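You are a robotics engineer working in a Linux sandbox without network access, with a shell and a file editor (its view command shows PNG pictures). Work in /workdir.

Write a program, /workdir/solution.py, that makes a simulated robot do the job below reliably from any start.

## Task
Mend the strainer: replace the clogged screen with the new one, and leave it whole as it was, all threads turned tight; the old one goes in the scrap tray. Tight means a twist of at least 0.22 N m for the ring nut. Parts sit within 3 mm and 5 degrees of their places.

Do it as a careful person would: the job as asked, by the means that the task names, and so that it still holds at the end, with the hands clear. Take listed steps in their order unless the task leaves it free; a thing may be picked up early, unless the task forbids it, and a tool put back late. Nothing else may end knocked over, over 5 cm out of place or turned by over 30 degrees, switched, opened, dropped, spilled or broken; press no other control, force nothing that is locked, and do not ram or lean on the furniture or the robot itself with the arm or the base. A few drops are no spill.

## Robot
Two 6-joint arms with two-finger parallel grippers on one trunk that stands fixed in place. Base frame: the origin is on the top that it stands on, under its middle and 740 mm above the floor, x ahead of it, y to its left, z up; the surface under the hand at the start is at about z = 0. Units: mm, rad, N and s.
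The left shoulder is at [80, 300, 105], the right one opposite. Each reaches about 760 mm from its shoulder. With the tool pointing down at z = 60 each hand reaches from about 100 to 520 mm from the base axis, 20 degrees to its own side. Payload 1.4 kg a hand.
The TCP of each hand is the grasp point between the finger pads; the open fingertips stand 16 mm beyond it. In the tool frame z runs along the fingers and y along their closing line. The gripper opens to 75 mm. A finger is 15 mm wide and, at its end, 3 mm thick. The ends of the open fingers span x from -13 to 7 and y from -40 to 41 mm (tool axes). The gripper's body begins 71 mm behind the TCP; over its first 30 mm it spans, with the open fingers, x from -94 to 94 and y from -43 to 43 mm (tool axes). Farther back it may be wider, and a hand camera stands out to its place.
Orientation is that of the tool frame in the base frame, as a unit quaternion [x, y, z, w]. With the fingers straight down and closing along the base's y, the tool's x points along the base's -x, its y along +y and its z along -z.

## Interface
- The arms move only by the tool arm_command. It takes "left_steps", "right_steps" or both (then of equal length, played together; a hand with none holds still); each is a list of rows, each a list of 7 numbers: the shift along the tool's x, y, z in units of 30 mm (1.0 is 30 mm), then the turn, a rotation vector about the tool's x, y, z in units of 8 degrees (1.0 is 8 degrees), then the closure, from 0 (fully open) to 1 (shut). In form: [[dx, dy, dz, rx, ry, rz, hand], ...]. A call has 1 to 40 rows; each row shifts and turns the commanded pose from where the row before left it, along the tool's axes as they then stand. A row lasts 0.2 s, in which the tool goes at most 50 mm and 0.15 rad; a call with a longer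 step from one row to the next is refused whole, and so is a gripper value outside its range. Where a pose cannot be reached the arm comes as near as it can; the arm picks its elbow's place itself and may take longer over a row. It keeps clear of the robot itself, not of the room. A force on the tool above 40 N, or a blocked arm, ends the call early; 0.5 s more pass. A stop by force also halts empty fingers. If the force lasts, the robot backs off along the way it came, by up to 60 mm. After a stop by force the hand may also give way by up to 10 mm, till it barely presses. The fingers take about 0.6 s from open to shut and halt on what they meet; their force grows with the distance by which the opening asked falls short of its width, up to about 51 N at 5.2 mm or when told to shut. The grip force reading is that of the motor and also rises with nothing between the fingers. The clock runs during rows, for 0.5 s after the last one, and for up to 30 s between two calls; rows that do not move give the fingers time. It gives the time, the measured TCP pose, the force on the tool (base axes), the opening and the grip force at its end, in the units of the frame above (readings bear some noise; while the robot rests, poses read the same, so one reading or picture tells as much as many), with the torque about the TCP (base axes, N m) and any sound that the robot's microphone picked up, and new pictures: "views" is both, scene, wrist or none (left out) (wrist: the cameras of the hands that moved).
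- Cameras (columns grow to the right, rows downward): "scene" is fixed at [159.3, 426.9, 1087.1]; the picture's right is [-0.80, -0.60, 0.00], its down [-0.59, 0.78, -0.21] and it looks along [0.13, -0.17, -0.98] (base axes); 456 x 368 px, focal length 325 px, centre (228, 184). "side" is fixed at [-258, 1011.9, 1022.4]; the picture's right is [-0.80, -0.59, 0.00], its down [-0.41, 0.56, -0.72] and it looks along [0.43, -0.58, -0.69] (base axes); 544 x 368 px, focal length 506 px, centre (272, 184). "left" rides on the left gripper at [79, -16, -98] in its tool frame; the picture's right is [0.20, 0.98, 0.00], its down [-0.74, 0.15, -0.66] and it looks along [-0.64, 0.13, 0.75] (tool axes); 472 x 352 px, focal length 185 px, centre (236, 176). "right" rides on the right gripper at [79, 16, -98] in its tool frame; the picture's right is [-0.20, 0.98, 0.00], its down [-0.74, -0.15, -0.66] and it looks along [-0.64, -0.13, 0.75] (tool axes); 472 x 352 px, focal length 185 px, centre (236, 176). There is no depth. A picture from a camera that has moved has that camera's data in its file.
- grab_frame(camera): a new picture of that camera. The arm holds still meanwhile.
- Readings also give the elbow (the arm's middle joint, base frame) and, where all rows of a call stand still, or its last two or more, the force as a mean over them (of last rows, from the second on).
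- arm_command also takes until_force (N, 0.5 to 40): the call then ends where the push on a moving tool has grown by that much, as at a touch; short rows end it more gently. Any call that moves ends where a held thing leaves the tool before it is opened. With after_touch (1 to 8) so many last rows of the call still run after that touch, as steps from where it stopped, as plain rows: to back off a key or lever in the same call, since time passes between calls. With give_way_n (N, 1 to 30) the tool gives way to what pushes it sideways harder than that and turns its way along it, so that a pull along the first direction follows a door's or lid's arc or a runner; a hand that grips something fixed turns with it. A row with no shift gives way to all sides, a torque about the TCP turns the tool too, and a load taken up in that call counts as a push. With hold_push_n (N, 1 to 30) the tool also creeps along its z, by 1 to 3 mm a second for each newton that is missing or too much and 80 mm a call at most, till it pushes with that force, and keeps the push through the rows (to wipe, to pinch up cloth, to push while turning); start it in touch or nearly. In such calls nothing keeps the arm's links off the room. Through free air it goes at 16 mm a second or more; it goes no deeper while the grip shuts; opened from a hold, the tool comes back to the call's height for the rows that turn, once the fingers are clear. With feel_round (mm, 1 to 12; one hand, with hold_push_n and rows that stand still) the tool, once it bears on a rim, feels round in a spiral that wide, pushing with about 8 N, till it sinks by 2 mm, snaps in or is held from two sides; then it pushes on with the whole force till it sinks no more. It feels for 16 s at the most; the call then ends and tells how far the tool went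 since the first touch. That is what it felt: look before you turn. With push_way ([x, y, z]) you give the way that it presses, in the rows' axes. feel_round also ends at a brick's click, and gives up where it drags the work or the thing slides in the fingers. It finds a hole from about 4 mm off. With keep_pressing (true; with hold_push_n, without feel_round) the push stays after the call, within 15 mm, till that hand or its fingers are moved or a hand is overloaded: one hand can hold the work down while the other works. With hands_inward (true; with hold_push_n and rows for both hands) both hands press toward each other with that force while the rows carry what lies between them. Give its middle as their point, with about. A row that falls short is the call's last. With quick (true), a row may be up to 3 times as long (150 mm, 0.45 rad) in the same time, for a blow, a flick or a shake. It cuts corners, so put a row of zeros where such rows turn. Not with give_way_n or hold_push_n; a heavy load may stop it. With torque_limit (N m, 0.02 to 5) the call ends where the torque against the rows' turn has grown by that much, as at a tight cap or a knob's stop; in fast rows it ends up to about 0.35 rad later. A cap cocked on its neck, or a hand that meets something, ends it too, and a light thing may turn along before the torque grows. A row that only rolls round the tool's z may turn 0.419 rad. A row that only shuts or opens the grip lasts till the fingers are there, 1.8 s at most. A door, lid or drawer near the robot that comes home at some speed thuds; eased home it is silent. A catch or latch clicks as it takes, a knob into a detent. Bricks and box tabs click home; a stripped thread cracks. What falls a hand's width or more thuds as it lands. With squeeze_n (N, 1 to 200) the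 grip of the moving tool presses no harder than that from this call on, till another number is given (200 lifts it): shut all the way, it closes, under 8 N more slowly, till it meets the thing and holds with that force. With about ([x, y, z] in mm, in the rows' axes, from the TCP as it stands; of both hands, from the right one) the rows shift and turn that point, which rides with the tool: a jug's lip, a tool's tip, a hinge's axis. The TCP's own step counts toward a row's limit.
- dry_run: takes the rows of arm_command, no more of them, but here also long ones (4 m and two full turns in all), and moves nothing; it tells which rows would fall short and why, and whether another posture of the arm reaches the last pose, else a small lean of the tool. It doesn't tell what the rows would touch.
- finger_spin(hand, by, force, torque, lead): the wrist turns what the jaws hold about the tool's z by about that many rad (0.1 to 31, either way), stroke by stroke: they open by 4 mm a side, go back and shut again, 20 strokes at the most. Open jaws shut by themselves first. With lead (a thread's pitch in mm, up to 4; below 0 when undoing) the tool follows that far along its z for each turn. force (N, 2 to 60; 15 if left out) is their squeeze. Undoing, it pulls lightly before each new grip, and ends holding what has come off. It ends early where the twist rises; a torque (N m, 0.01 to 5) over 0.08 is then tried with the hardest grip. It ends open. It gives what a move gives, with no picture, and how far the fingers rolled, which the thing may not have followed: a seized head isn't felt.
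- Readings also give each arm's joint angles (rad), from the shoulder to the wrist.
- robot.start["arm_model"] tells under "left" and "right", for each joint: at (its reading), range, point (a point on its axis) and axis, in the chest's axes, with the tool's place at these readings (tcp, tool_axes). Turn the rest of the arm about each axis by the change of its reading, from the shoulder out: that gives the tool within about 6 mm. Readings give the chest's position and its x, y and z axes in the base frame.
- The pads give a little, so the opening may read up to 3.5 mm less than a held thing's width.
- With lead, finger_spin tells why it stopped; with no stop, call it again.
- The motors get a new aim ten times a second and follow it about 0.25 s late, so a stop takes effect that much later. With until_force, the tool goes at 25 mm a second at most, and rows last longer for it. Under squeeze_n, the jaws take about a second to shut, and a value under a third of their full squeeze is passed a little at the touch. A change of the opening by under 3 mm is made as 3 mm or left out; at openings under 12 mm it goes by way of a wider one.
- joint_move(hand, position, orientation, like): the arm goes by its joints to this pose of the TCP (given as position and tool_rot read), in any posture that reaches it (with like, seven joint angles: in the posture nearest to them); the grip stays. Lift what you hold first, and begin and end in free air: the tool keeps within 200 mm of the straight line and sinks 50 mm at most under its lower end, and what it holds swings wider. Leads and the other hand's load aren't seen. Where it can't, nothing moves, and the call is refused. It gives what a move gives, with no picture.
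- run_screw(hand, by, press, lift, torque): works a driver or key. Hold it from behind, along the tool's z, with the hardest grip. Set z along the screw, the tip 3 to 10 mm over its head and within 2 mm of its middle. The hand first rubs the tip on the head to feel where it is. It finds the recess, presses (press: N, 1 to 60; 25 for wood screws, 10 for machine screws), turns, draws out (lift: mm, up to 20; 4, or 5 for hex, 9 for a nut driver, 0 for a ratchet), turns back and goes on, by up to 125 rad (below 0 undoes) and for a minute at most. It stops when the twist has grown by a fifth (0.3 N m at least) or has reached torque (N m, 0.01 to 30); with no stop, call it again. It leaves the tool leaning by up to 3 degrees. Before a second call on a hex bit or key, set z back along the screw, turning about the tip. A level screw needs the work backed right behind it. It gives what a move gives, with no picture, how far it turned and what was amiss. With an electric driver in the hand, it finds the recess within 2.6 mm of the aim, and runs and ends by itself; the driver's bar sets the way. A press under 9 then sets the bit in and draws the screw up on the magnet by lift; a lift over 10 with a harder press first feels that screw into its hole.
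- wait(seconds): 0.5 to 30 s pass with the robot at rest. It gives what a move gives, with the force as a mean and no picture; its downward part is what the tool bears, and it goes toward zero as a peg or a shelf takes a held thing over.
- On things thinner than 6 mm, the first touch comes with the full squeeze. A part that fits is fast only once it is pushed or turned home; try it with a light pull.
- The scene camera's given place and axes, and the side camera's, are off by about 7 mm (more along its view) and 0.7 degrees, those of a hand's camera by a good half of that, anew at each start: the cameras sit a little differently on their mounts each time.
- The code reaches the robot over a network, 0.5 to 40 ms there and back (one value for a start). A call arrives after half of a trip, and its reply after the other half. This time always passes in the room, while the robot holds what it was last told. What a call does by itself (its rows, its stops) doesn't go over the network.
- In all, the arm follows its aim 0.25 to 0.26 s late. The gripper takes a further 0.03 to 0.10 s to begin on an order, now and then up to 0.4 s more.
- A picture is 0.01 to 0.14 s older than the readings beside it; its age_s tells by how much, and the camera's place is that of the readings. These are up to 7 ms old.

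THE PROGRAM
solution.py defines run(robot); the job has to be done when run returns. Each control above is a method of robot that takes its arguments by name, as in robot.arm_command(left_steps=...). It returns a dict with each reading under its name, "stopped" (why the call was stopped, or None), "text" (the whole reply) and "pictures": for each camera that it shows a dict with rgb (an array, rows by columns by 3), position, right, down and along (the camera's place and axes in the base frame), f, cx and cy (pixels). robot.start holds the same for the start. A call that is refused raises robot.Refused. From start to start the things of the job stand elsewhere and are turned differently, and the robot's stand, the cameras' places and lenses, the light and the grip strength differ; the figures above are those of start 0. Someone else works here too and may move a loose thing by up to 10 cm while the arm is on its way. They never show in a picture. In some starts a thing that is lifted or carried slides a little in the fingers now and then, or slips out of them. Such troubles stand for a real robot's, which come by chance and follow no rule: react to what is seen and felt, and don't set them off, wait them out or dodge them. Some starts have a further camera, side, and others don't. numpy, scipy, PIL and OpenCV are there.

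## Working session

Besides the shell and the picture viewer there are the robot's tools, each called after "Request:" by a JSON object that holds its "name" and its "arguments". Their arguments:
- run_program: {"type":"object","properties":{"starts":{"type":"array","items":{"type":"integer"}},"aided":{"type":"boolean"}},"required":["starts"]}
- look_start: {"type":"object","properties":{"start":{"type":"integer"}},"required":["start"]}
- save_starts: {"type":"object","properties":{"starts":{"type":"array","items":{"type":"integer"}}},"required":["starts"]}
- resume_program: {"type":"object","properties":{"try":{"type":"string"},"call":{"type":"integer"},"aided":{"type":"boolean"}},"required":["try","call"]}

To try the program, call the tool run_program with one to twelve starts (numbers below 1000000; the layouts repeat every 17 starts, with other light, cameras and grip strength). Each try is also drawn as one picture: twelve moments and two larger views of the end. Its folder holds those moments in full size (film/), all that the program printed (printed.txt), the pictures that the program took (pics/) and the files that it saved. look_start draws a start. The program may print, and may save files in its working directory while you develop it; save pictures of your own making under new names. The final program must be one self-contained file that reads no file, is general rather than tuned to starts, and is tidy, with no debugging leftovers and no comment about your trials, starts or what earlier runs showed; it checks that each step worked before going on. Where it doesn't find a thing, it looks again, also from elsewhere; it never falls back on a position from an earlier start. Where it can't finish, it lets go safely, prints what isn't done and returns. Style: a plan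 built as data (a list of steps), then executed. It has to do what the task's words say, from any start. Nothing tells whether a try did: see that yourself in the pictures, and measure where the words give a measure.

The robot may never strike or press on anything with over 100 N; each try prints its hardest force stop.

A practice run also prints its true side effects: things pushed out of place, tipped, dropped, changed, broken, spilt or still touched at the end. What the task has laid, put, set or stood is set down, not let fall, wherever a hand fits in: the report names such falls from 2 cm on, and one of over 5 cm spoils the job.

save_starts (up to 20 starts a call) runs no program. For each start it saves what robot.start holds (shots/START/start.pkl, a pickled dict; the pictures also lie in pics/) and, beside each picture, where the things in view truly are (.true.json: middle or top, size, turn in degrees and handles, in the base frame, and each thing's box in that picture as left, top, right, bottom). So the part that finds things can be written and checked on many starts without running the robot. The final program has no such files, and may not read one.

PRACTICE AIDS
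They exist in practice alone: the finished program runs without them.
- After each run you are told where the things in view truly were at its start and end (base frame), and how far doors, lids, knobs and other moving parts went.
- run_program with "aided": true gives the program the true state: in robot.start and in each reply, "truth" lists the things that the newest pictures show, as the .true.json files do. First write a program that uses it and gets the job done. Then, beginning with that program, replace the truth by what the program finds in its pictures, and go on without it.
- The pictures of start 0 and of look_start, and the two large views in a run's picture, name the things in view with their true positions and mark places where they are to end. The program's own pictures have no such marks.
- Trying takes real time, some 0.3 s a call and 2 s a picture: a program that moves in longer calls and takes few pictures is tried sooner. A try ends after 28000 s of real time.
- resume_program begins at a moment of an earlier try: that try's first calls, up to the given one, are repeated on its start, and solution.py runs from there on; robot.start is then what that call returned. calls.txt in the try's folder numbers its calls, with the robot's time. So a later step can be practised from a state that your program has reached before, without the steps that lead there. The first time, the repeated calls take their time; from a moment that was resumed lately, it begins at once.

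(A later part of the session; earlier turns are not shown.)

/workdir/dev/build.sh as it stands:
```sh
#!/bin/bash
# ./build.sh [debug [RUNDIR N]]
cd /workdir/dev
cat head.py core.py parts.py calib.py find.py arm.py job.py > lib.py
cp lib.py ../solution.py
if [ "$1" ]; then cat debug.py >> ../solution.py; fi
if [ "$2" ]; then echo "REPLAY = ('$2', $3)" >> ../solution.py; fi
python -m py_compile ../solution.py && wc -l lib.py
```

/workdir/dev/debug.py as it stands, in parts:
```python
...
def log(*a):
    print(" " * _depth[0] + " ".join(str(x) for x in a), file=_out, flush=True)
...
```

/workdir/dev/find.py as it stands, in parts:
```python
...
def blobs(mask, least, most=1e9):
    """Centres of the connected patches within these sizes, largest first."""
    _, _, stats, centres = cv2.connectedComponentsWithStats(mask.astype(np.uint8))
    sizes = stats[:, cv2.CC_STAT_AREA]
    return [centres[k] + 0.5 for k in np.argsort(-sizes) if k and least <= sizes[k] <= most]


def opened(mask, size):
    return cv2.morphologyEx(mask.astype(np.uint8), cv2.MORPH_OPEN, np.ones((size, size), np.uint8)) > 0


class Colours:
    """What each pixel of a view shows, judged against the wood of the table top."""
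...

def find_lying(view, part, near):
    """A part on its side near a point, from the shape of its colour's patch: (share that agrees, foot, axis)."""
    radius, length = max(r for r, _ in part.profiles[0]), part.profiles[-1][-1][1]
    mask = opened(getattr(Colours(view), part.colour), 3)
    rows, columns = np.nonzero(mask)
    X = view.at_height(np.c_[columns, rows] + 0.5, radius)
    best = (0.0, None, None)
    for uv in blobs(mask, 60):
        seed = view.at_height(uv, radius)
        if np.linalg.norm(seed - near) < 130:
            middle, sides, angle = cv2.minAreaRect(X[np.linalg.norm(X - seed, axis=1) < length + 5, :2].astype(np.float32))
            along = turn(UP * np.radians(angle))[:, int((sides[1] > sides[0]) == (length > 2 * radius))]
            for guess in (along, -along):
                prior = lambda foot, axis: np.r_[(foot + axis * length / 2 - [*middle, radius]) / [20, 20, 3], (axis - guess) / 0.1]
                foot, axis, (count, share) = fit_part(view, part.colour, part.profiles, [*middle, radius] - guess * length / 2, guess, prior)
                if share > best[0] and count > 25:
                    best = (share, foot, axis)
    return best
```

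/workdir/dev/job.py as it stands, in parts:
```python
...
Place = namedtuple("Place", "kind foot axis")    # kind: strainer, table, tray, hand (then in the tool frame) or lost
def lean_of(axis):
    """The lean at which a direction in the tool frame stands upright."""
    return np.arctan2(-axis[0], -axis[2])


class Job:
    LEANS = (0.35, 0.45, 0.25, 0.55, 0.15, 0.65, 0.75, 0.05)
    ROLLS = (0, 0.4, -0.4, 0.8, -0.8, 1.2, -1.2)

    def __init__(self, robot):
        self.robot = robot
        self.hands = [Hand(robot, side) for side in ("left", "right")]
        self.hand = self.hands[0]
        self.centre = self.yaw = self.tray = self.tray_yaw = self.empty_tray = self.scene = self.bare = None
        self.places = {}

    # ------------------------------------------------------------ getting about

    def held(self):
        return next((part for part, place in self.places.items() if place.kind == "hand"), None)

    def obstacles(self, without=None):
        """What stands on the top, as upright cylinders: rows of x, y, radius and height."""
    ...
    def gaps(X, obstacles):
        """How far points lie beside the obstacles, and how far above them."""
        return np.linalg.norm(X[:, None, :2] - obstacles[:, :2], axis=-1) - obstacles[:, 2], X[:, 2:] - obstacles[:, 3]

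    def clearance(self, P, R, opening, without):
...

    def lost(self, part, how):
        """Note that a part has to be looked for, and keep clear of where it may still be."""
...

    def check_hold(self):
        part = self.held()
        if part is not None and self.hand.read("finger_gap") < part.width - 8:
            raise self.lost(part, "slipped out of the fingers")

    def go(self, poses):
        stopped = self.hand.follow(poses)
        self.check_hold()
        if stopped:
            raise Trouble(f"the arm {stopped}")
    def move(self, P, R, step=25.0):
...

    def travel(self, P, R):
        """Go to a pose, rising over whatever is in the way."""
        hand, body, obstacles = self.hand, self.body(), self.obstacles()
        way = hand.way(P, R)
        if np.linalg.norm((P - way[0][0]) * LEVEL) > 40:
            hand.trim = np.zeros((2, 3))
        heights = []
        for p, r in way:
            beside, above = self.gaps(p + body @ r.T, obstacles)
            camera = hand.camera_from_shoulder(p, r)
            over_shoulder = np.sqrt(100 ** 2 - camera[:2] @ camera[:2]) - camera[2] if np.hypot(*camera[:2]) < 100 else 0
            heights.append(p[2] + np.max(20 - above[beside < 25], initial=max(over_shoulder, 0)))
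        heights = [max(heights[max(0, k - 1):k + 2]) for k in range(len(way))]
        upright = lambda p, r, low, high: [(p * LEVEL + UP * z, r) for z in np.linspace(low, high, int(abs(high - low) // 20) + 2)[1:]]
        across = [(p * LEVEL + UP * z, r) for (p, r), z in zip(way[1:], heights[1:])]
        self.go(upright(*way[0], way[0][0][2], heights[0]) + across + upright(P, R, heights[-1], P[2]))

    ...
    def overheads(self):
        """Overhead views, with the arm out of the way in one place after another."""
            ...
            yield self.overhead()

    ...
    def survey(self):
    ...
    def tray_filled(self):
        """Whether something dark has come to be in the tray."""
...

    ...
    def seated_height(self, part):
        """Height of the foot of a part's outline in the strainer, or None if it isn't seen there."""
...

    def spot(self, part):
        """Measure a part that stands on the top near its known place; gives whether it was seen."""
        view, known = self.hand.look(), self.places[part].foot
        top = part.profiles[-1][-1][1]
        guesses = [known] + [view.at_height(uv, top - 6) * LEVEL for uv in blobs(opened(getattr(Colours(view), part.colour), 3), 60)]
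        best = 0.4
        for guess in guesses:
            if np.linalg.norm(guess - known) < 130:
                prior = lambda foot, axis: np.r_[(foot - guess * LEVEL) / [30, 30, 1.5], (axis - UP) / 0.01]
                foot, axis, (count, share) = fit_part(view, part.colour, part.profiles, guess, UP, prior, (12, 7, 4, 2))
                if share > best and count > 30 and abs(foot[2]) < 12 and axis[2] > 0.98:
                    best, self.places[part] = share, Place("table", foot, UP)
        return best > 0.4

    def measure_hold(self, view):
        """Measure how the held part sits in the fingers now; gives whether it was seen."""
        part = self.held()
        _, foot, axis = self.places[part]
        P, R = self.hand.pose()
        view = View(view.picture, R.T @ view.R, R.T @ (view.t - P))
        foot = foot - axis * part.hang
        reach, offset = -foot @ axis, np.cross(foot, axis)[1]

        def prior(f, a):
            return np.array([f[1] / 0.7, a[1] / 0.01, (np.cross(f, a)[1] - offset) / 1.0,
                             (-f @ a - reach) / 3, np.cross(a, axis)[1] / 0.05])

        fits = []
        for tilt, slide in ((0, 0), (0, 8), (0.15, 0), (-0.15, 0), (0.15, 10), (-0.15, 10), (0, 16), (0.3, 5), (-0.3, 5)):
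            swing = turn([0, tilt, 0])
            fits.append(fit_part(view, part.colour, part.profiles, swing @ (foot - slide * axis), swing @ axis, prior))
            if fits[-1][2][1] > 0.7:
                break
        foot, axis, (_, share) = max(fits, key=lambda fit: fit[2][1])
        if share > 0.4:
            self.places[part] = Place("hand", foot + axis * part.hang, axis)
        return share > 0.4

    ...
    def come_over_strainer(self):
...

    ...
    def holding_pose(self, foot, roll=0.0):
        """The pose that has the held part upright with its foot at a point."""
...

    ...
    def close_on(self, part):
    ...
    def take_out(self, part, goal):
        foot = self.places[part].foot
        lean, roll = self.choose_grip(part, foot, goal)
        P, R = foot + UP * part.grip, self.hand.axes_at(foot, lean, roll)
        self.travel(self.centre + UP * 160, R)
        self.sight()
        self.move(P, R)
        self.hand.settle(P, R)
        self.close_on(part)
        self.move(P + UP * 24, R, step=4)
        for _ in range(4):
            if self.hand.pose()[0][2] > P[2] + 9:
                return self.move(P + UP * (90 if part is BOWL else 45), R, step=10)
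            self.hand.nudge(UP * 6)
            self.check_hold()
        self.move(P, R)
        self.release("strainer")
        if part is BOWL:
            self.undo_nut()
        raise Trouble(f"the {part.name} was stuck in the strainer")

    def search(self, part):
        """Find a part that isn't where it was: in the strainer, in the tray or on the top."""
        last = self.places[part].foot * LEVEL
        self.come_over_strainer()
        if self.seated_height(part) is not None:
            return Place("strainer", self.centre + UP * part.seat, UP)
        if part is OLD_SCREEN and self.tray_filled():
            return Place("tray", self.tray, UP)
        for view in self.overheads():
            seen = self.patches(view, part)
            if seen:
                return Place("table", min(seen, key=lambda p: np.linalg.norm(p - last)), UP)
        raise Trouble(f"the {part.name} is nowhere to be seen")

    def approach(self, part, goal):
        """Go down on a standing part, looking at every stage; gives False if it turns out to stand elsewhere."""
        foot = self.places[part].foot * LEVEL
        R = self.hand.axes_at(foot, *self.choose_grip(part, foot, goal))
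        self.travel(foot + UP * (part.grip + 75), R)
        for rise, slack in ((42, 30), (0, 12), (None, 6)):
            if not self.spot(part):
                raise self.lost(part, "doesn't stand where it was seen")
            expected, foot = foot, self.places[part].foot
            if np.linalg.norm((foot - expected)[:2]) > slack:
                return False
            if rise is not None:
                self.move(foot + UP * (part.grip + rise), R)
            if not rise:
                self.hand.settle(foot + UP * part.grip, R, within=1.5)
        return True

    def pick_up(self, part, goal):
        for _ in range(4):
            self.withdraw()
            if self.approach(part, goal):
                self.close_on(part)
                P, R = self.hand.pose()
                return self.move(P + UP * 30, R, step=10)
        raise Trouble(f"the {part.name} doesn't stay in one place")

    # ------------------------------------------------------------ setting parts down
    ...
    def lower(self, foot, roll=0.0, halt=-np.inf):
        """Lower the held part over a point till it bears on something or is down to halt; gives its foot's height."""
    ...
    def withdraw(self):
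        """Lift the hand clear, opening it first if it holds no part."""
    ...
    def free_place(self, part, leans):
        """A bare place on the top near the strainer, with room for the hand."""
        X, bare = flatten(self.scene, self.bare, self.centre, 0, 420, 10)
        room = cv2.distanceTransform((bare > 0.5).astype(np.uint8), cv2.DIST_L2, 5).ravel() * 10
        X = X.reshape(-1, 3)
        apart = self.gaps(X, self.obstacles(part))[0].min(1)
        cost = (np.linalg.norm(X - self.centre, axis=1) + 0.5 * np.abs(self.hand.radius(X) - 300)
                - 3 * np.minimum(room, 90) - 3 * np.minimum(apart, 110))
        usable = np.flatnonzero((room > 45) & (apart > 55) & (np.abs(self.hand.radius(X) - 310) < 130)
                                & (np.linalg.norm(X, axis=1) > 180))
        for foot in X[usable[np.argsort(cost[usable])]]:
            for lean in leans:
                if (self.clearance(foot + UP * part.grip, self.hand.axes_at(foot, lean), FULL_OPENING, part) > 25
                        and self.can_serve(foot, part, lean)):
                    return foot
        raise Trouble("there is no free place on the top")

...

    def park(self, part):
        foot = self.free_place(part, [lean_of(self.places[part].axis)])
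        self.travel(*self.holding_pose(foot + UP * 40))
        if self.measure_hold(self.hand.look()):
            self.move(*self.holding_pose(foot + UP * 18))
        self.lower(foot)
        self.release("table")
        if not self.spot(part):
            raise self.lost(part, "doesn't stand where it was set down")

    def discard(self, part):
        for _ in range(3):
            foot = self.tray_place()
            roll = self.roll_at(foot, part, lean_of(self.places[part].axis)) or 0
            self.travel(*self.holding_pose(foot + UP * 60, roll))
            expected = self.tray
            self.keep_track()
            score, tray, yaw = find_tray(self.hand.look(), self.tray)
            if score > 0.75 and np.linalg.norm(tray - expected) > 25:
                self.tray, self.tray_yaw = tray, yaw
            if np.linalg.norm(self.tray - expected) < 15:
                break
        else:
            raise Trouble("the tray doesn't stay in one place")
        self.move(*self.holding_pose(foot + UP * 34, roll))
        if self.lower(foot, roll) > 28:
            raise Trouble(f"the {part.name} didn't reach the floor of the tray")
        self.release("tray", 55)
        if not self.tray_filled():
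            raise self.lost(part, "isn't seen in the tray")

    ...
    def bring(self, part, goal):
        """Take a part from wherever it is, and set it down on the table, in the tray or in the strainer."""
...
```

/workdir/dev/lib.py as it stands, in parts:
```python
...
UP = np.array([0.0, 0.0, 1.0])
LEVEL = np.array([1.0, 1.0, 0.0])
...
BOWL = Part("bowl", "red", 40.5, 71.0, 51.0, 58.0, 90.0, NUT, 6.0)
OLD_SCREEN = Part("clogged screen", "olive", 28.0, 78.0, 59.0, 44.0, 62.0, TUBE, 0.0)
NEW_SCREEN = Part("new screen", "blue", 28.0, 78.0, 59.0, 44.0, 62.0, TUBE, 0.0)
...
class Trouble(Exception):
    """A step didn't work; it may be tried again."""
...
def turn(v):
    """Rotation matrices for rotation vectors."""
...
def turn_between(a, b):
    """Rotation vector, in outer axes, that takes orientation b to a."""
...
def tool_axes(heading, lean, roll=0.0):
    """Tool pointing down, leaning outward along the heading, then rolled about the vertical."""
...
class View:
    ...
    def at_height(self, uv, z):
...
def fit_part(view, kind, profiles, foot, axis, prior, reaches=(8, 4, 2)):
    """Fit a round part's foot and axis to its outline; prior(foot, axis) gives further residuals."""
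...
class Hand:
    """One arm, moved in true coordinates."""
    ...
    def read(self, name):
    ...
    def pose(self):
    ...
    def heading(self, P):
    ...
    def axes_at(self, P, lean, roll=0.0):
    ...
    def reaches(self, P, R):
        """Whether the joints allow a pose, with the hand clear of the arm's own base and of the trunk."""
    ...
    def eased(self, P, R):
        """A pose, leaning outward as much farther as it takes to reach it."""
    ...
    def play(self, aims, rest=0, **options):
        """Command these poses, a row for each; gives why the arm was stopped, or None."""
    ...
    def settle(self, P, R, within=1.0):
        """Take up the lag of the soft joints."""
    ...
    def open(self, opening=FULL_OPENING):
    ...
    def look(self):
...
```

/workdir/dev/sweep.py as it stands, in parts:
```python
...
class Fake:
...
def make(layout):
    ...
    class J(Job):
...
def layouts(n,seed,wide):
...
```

View /workdir/view/a.png

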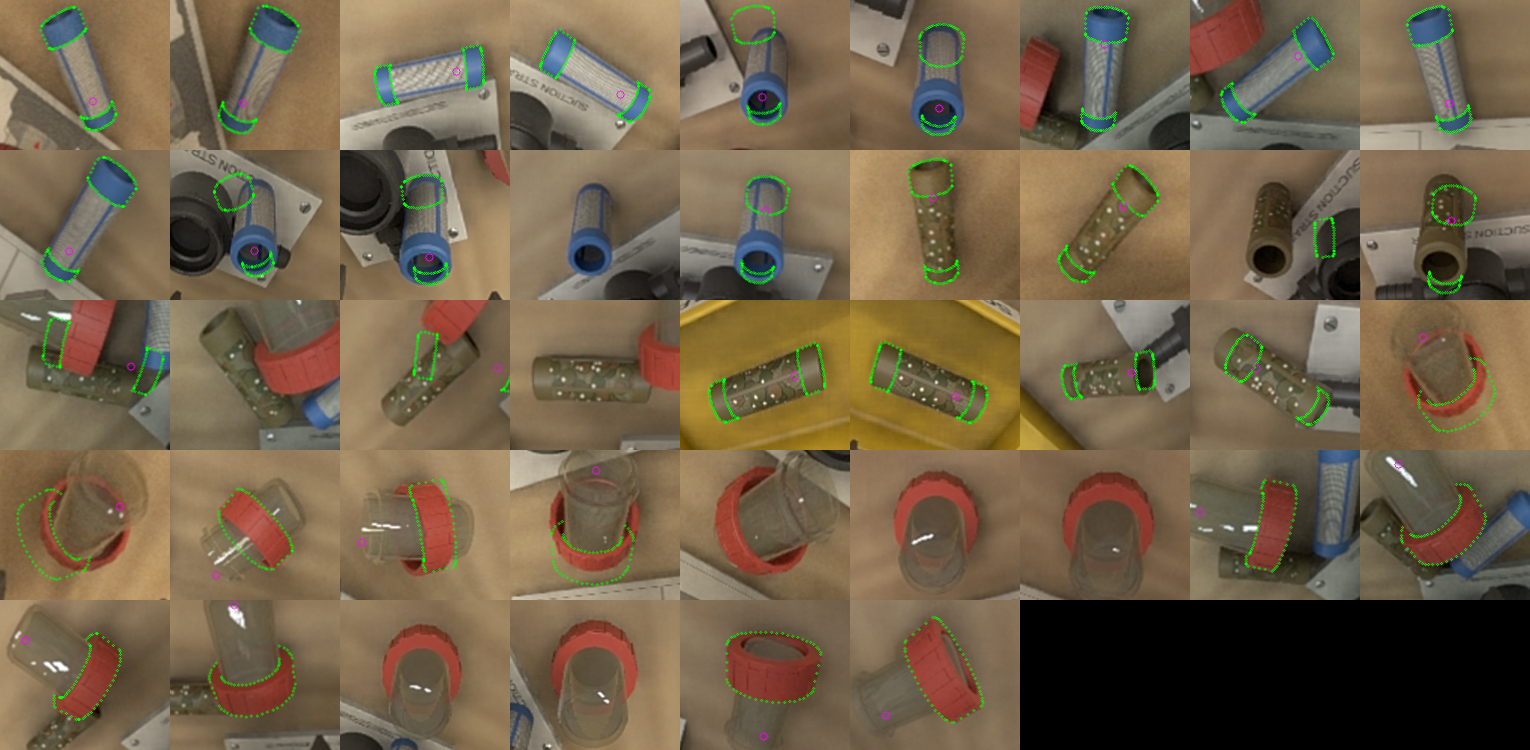

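```bash
cd /workdir/dev && python - <<'E'
def sub(s,a,b,n=1):
    assert s.count(a)==n,(a,s.count(a))
    return s.replace(a,b)
def between(s,a,b,new):
    i=s.index(a); j=s.index(b,i) if b else len(s)
    return s[:i]+new+s[j:]
s=open('find.py').read()
s=between(s,"def find_lying(",None,'''def find_standing(view, part, near):
    """An upright part on the top near a point: (share of its outline that agrees, foot, axis)."""
    best, length = (0.0, None, None), part.profiles[-1][-1][1]
    patches = blobs(opened(getattr(Colours(view), part.colour), 3), 60)
    for guess in [near] + [view.at_height(uv, length - 6) * LEVEL for uv in patches]:
        if np.linalg.norm(guess - near) < 130:
            prior = lambda foot, axis: np.r_[(foot - guess * LEVEL) / [30, 30, 1.5], (axis - UP) / 0.01]
            foot, axis, (count, share) = fit_part(view, part.colour, part.profiles, guess, UP, prior, (12, 7, 4, 2))
            if share > best[0] and count > 30 and abs(foot[2]) < 12 and axis[2] > 0.98:
                best = (share, foot, UP)
    return best


def find_lying(view, part, near):
    """The same for a part on its side, starting from the shape of its colour's patch."""
    best, length = (0.0, None, None), part.profiles[-1][-1][1]
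    radius = max(r for r, _ in part.profiles[0])
    mask = opened(getattr(Colours(view), part.colour), 3)
    X = view.at_height(np.argwhere(mask)[:, ::-1] + 0.5, radius)
    for seed in (view.at_height(uv, radius) for uv in blobs(mask, 60)):
        patch = X[np.linalg.norm(X - seed, axis=1) < length + 5, :2]
        if np.linalg.norm(seed - near) < 130 and len(patch):
            middle, sides, angle = cv2.minAreaRect(patch.astype(np.float32))
            middle = np.array([*middle, radius])
            along = turn(UP * np.radians(angle))[:, int((sides[1] > sides[0]) == (length > 2 * radius))]
            for guess in (along, -along):
                prior = lambda foot, axis: np.r_[(foot + axis * length / 2 - middle) / [20, 20, 3], (axis - guess) / 0.1]
                foot, axis, (count, share) = fit_part(view, part.colour, part.profiles, middle - guess * length / 2, guess, prior)
                if share > best[0] and count > 25:
                    best = (share, foot + axis * part.hang, axis)
    return best
''')
open('find.py','w').write(s)

s=open('job.py').read()
s=between(s,"    def spot(self, part):","    def measure_hold(",'''    def spot(self, part):
        """Measure a part that stands or lies on the top near its known place; gives whether it was seen."""
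        view, known = self.hand.look(), self.places[part].foot
        share, foot, axis = find_standing(view, part, known)
        if share < 0.6:
            lying = find_lying(view, part, known)
            if lying[0] > (0.85 if part is BOWL else max(0.5, share + 0.1)):
                share, foot, axis = lying
        if share > 0.4:
            self.places[part] = Place("table", foot, axis)
        return share > 0.4

''')
s=sub(s,'''        part = self.held()
        if part is not None and self.hand.read("finger_gap") < part.width - 8:
            raise self.lost(part, "slipped out of the fingers")
''','''        part = self.held()
        if part is None:
            return
        if self.hand.reply["stopped"]:
            self.hand.play([], rest=3)
        if self.hand.read("finger_gap") < part.width - 8:
            raise self.lost(part, "slipped out of the fingers")
''')
s=sub(s,'''            beside, above = self.gaps(p + body @ r.T, obstacles)
''','''            X = p + body @ r.T
            beside, above = self.gaps(X, obstacles)
''')
s=sub(s,"initial=max(over_shoulder, 0)))","initial=max(over_shoulder, 12 - X[:, 2].min(), 0)))")
s=between(s,"    def search(self, part):","    def approach(",'''    def search(self, part):
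        """Find a part that isn't where it was: in the strainer, in the tray or on the top."""
        last = self.places[part]
        self.come_over_strainer()
        if self.seated_height(part) is not None:
            return Place("strainer", self.centre + UP * part.seat, UP)
        if part is OLD_SCREEN and self.tray_filled():
            return Place("tray", self.tray, UP)
        for view in self.overheads():
            for foot in sorted(self.patches(view, part), key=lambda p: np.linalg.norm(p - last.foot))[:3]:
                above = self.hand.eased(foot + UP * 150, self.hand.axes_at(foot, 0.3))
                if self.hand.reaches(*above):
                    self.places[part] = Place("lost", foot, UP)
                    self.travel(*above)
                    if self.spot(part):
                        return self.places[part]
        self.places[part] = last
        raise Trouble(f"the {part.name} isn't found within reach")

    def lying_grip(self, part, opening):
        """Pose in which to take a fallen part, and the tool's tilt; a screen may get either end for its foot."""
        hand, place = self.hand, self.places[part]
        ends = [place] if part is BOWL else [place, Place(place.kind, place.foot + place.axis * part.length, -place.axis)]
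        ends.sort(key=lambda end: end.axis @ hand.pose()[1][:, 0])
        for tilt in (self.RAISING_LEAN - np.pi / 2, 0, 0.3, 0.6):
            for end in ends:
                P, R = end.foot + end.axis * part.grip, tool_axes(np.arctan2(*end.axis[1::-1]), tilt)
                P[2] = np.clip(P[2], 19, 24)
                if all(hand.reaches(P + UP * z, R) for z in (0, 50)) and self.clearance(P, R, opening, part) > 0:
                    self.places[part] = end
                    return P, R, tilt
        raise Trouble(f"the {part.name} lies where it can't be gripped")

    def stand_up(self, part):
        """Stand a fallen part on a free place; if it lies the wrong way for that, lay it there crosswise."""
        hand, opening = self.hand, part.width + 30
        free = self.free_place(part, [self.RAISING_LEAN])
        P, R, tilt = self.lying_grip(part, opening)
        self.travel(P + UP * 50, R)
        if self.spot(part):
            P, R, tilt = self.lying_grip(part, opening)
            self.travel(P + UP * 50, R)
        hand.open(opening)
        self.move(P + UP * 8, R, step=12)
        hand.settle(P, R, within=2)
        self.close_on(part)
        self.move(P + UP * 45, R, step=10)
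        if tilt < 0:
            return self.set_down(free)
        R = hand.axes_at(free, tilt, np.copysign(np.pi / 2, turn_between(R, hand.axes_at(P, tilt))[2]))
        self.travel(free + UP * (P[2] + 14), R)
        hand.settle(free + UP * P[2], R, within=2)
        self.release("table")

''')
s=sub(s,'''        """Go down on a standing part, looking at every stage; gives False if it turns out to stand elsewhere."""''','''        """Go down on a part, looking at every stage; gives False if it has to be approached anew."""''')
s=sub(s,'''            expected, foot = foot, self.places[part].foot
            if np.linalg.norm((foot - expected)[:2]) > slack:
''','''            expected, (_, foot, axis) = foot, self.places[part]
            if axis[2] < 0.5:
                self.stand_up(part)
                return False
            if np.linalg.norm((foot - expected)[:2]) > slack:
''')
s=sub(s,'''"doesn't stand where it was seen")''','''"isn't where it was seen")''')
s=sub(s,'''        for _ in range(4):
            self.withdraw()
            if self.approach''','''        for _ in range(6):
            self.withdraw()
            if self.approach''')
s=between(s,"    def park(self, part):","    def discard(",'''    def set_down(self, foot):
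        self.travel(*self.holding_pose(foot + UP * 40))
        if self.measure_hold(self.hand.look()):
            self.move(*self.holding_pose(foot + UP * 18))
        self.lower(foot)
        self.release("table")

    def park(self, part):
        self.set_down(self.free_place(part, [lean_of(self.places[part].axis)]))
        if not self.spot(part):
            raise self.lost(part, "isn't where it was set down")

''')
s=sub(s,'''    ROLLS = (0, 0.4, -0.4, 0.8, -0.8, 1.2, -1.2)
''','''    ROLLS = (0, 0.4, -0.4, 0.8, -0.8, 1.2, -1.2)
    RAISING_LEAN = 0.97     # the tool's lean once it has turned a fallen part upright
''')
s=sub(s,'''                                & (np.linalg.norm(X, axis=1) > 180))''','''                                & (np.linalg.norm(X, axis=1) > 180) & (idle.radius(X) > 260))''')
s=sub(s,'''        X = X.reshape(-1, 3)
''','''        X, idle = X.reshape(-1, 3), next(hand for hand in self.hands if hand is not self.hand)
''')
open('job.py','w').write(s)
E
./build.sh; cat > sweep2.py <<'E'
"""Offline sweep of standing up a fallen new screen / bowl."""
from sweep import *
def two(arg):
    layout,seed=arg; C,yaw,T,S=layout; rng=np.random.default_rng(seed)
    lib.tray_floor=lambda *a:0; lib.find_strainer=lambda v:(2,C,yaw); lib.find_tray=lambda v,n=None:(1,T,yaw); Hand.look=lambda s:None
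    rob=Fake(); J=make(layout); log=[]
    class K(J):
        def release(self,kind,*a):
            P,R=self.hand.pose(); _,f,ax=self.places[part]; J.release(self,kind,*a)
            if (R@ax)[2]<0.5: self.places[part]=Place('table',P+R@f,R@ax); log.append('relay')
    job=rob.job=K(rob); job.survey(); part=NEW_SCREEN if seed%3 else BOWL
    job.places[OLD_SCREEN]=Place('tray',T,UP); job.places[NEW_SCREEN]=Place('strainer',C+UP*44,UP)
    job.places[BOWL]=Place('table',job.free_place(BOWL,job.LEANS[:3]),UP)
    while True:
        F=C+[*rng.uniform(-170,170,2),0]; a=turn(UP*rng.uniform(0,7))[:,0]
        if job.gaps(np.array([F+a*s for s in (0,39,78)]),job.obstacles(part))[0].min()>25 and F[0]<C[0]+100 and job.hand.radius(F)>130 and np.linalg.norm(F)>130: break
    job.places[part]=Place('table',F+UP*(29 if part is BOWL else 14),a); fail=None
    try: job.come_over_strainer(); job.bring(part,'strainer')
    except Trouble as e: fail=str(e)
    return 'r%d roll%d %s %s %s %s'%(job.hand.radius(F),(np.degrees(np.arctan2(a[1],a[0])-job.hand.heading(F))+180)%360-180,part.name,log,fail or '',list(dict.fromkeys(rob.notes))[:3]),fail,rob.notes,log
if __name__=='__main__':
    R=Pool(2).map(two,[(l,k) for k,l in enumerate(layouts(int(sys.argv[1]),3,0))])
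    for t,f,n,l in R:
        if f or n: print(t)
    print('failed',sum(bool(r[1]) for r in R),'relaid',sum(bool(r[3]) for r in R),'of',len(R))
E
time OMP_NUM_THREADS=1 python sweep2.py 80 | cut -c1-220
```

```text
1403 lib.py
r470 roll60 bowl ['relay', 'relay', 'relay', 'relay', 'relay', 'relay'] the bowl doesn't stay in one place []
r200 roll23 new screen [] the new screen lies where it can't be gripped []
r154 roll-23 bowl ['relay'] the bowl doesn't sit in its place []
r195 roll-174 new screen [] the arm fell short ['new screen>strainer:slider r136 z80']
r287 roll-41 bowl ['relay'] the bowl doesn't sit in its place []
r356 roll-13 bowl ['relay'] the bowl doesn't sit in its place []
r183 roll108 bowl [] the bowl doesn't sit in its place []
r258 roll100 bowl [] the bowl doesn't sit in its place []
r184 roll-170 bowl [] the bowl lies where it can't be gripped []
r395 roll-87 bowl ['relay', 'relay', 'relay', 'relay', 'relay', 'relay'] the bowl doesn't stay in one place []
r136 roll-115 bowl [] the bowl lies where it can't be gripped []
r327 roll68 bowl ['relay'] the bowl doesn't sit in its place []
r267 roll-139 bowl [] the bowl lies where it can't be gripped []
r207 roll149 bowl [] the bowl doesn't sit in its place []
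r280 roll-22 new screen [] the new screen lies where it can't be gripped []
r263 roll81 bowl [] the bowl doesn't sit in its place []
r300 roll-2 bowl ['relay'] the bowl doesn't sit in its place []
r374 roll11 bowl ['relay', 'relay', 'relay', 'relay', 'relay', 'relay'] the bowl doesn't stay in one place []
r316 roll-3 bowl ['relay'] the bowl doesn't sit in its place []
r295 roll16 bowl ['relay'] the bowl doesn't sit in its place []
r146 roll144 new screen [] the new screen lies where it can't be gripped []
r175 roll53 bowl ['relay'] the bowl doesn't sit in its place []
r346 roll-153 bowl [] the bowl lies where it can't be gripped []
r424 roll63 new screen [] the arm fell short ['new screen>strainer:limit r427 z116']
r357 roll-12 bowl ['relay', 'relay', 'relay', 'relay', 'relay', 'relay'] the bowl doesn't stay in one place []
r305 roll-174 bowl [] the bowl lies where it can't be gripped []
r212 roll87 bowl [] the bowl doesn't sit in its place []
r217 roll153 bowl [] the bowl doesn't sit in its place []
r322 roll-39 bowl ['relay', 'relay', 'relay', 'relay', 'relay', 'relay'] the bowl doesn't stay in one place []
r237 roll172 bowl [] the bowl lies where it can't be gripped []
r260 roll-36 bowl ['relay', 'relay', 'relay', 'relay', 'relay', 'relay'] the bowl doesn't stay in one place []
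r201 roll108 bowl [] the bowl doesn't sit in its place []
failed 32 relaid 43 of 80
real	0m48.898s
user	1m33.501s
sys	0m1.377s
```

```bash
cd /workdir; ls; wc -l dev/*.py
```

```text
__pycache__
dev
keep
pics
runs
shots
solution.py
start0
view
    29 dev/ana.py
   153 dev/arm.py
    50 dev/base.py
    76 dev/calib.py
   189 dev/core.py
   335 dev/core_old.py
    77 dev/debug.py
    31 dev/e1.py
    23 dev/e2.py
    14 dev/e3.py
    21 dev/e4.py
    62 dev/e5.py
   129 dev/e6.py
   137 dev/e7.py
   138 dev/e8.py
   129 dev/find.py
    24 dev/fing.py
    43 dev/fing2.py
   106 dev/fit0.py
    38 dev/fit1.py
    50 dev/fit2.py
    37 dev/fit3.py
   144 dev/hand.py
    42 dev/head.py
   712 dev/job.py
    48 dev/kin.py
  1403 dev/lib.py
   102 dev/parts.py
    15 dev/replay.py
   101 dev/sweep.py
    25 dev/sweep2.py
    26 dev/t_cal.py
    33 dev/t_disc.py
    14 dev/t_disc2.py
    20 dev/t_disc3.py
     9 dev/t_disc4.py
     8 dev/t_mv.py
    20 dev/t_old.py
    11 dev/t_old2.py
     7 dev/t_tray.py
    42 dev/vw.py
    19 dev/x1.py
    63 dev/x10.py
    15 dev/x11.py
    11 dev/x12.py
    23 dev/x13.py
    19 dev/x1fit.py
    11 dev/x2.py
     7 dev/x3.py
    15 dev/x4.py
    35 dev/x5.py
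    12 dev/x6.py
    17 dev/x7.py
    26 dev/x8.py
    11 dev/x9.py
  4957 total
```

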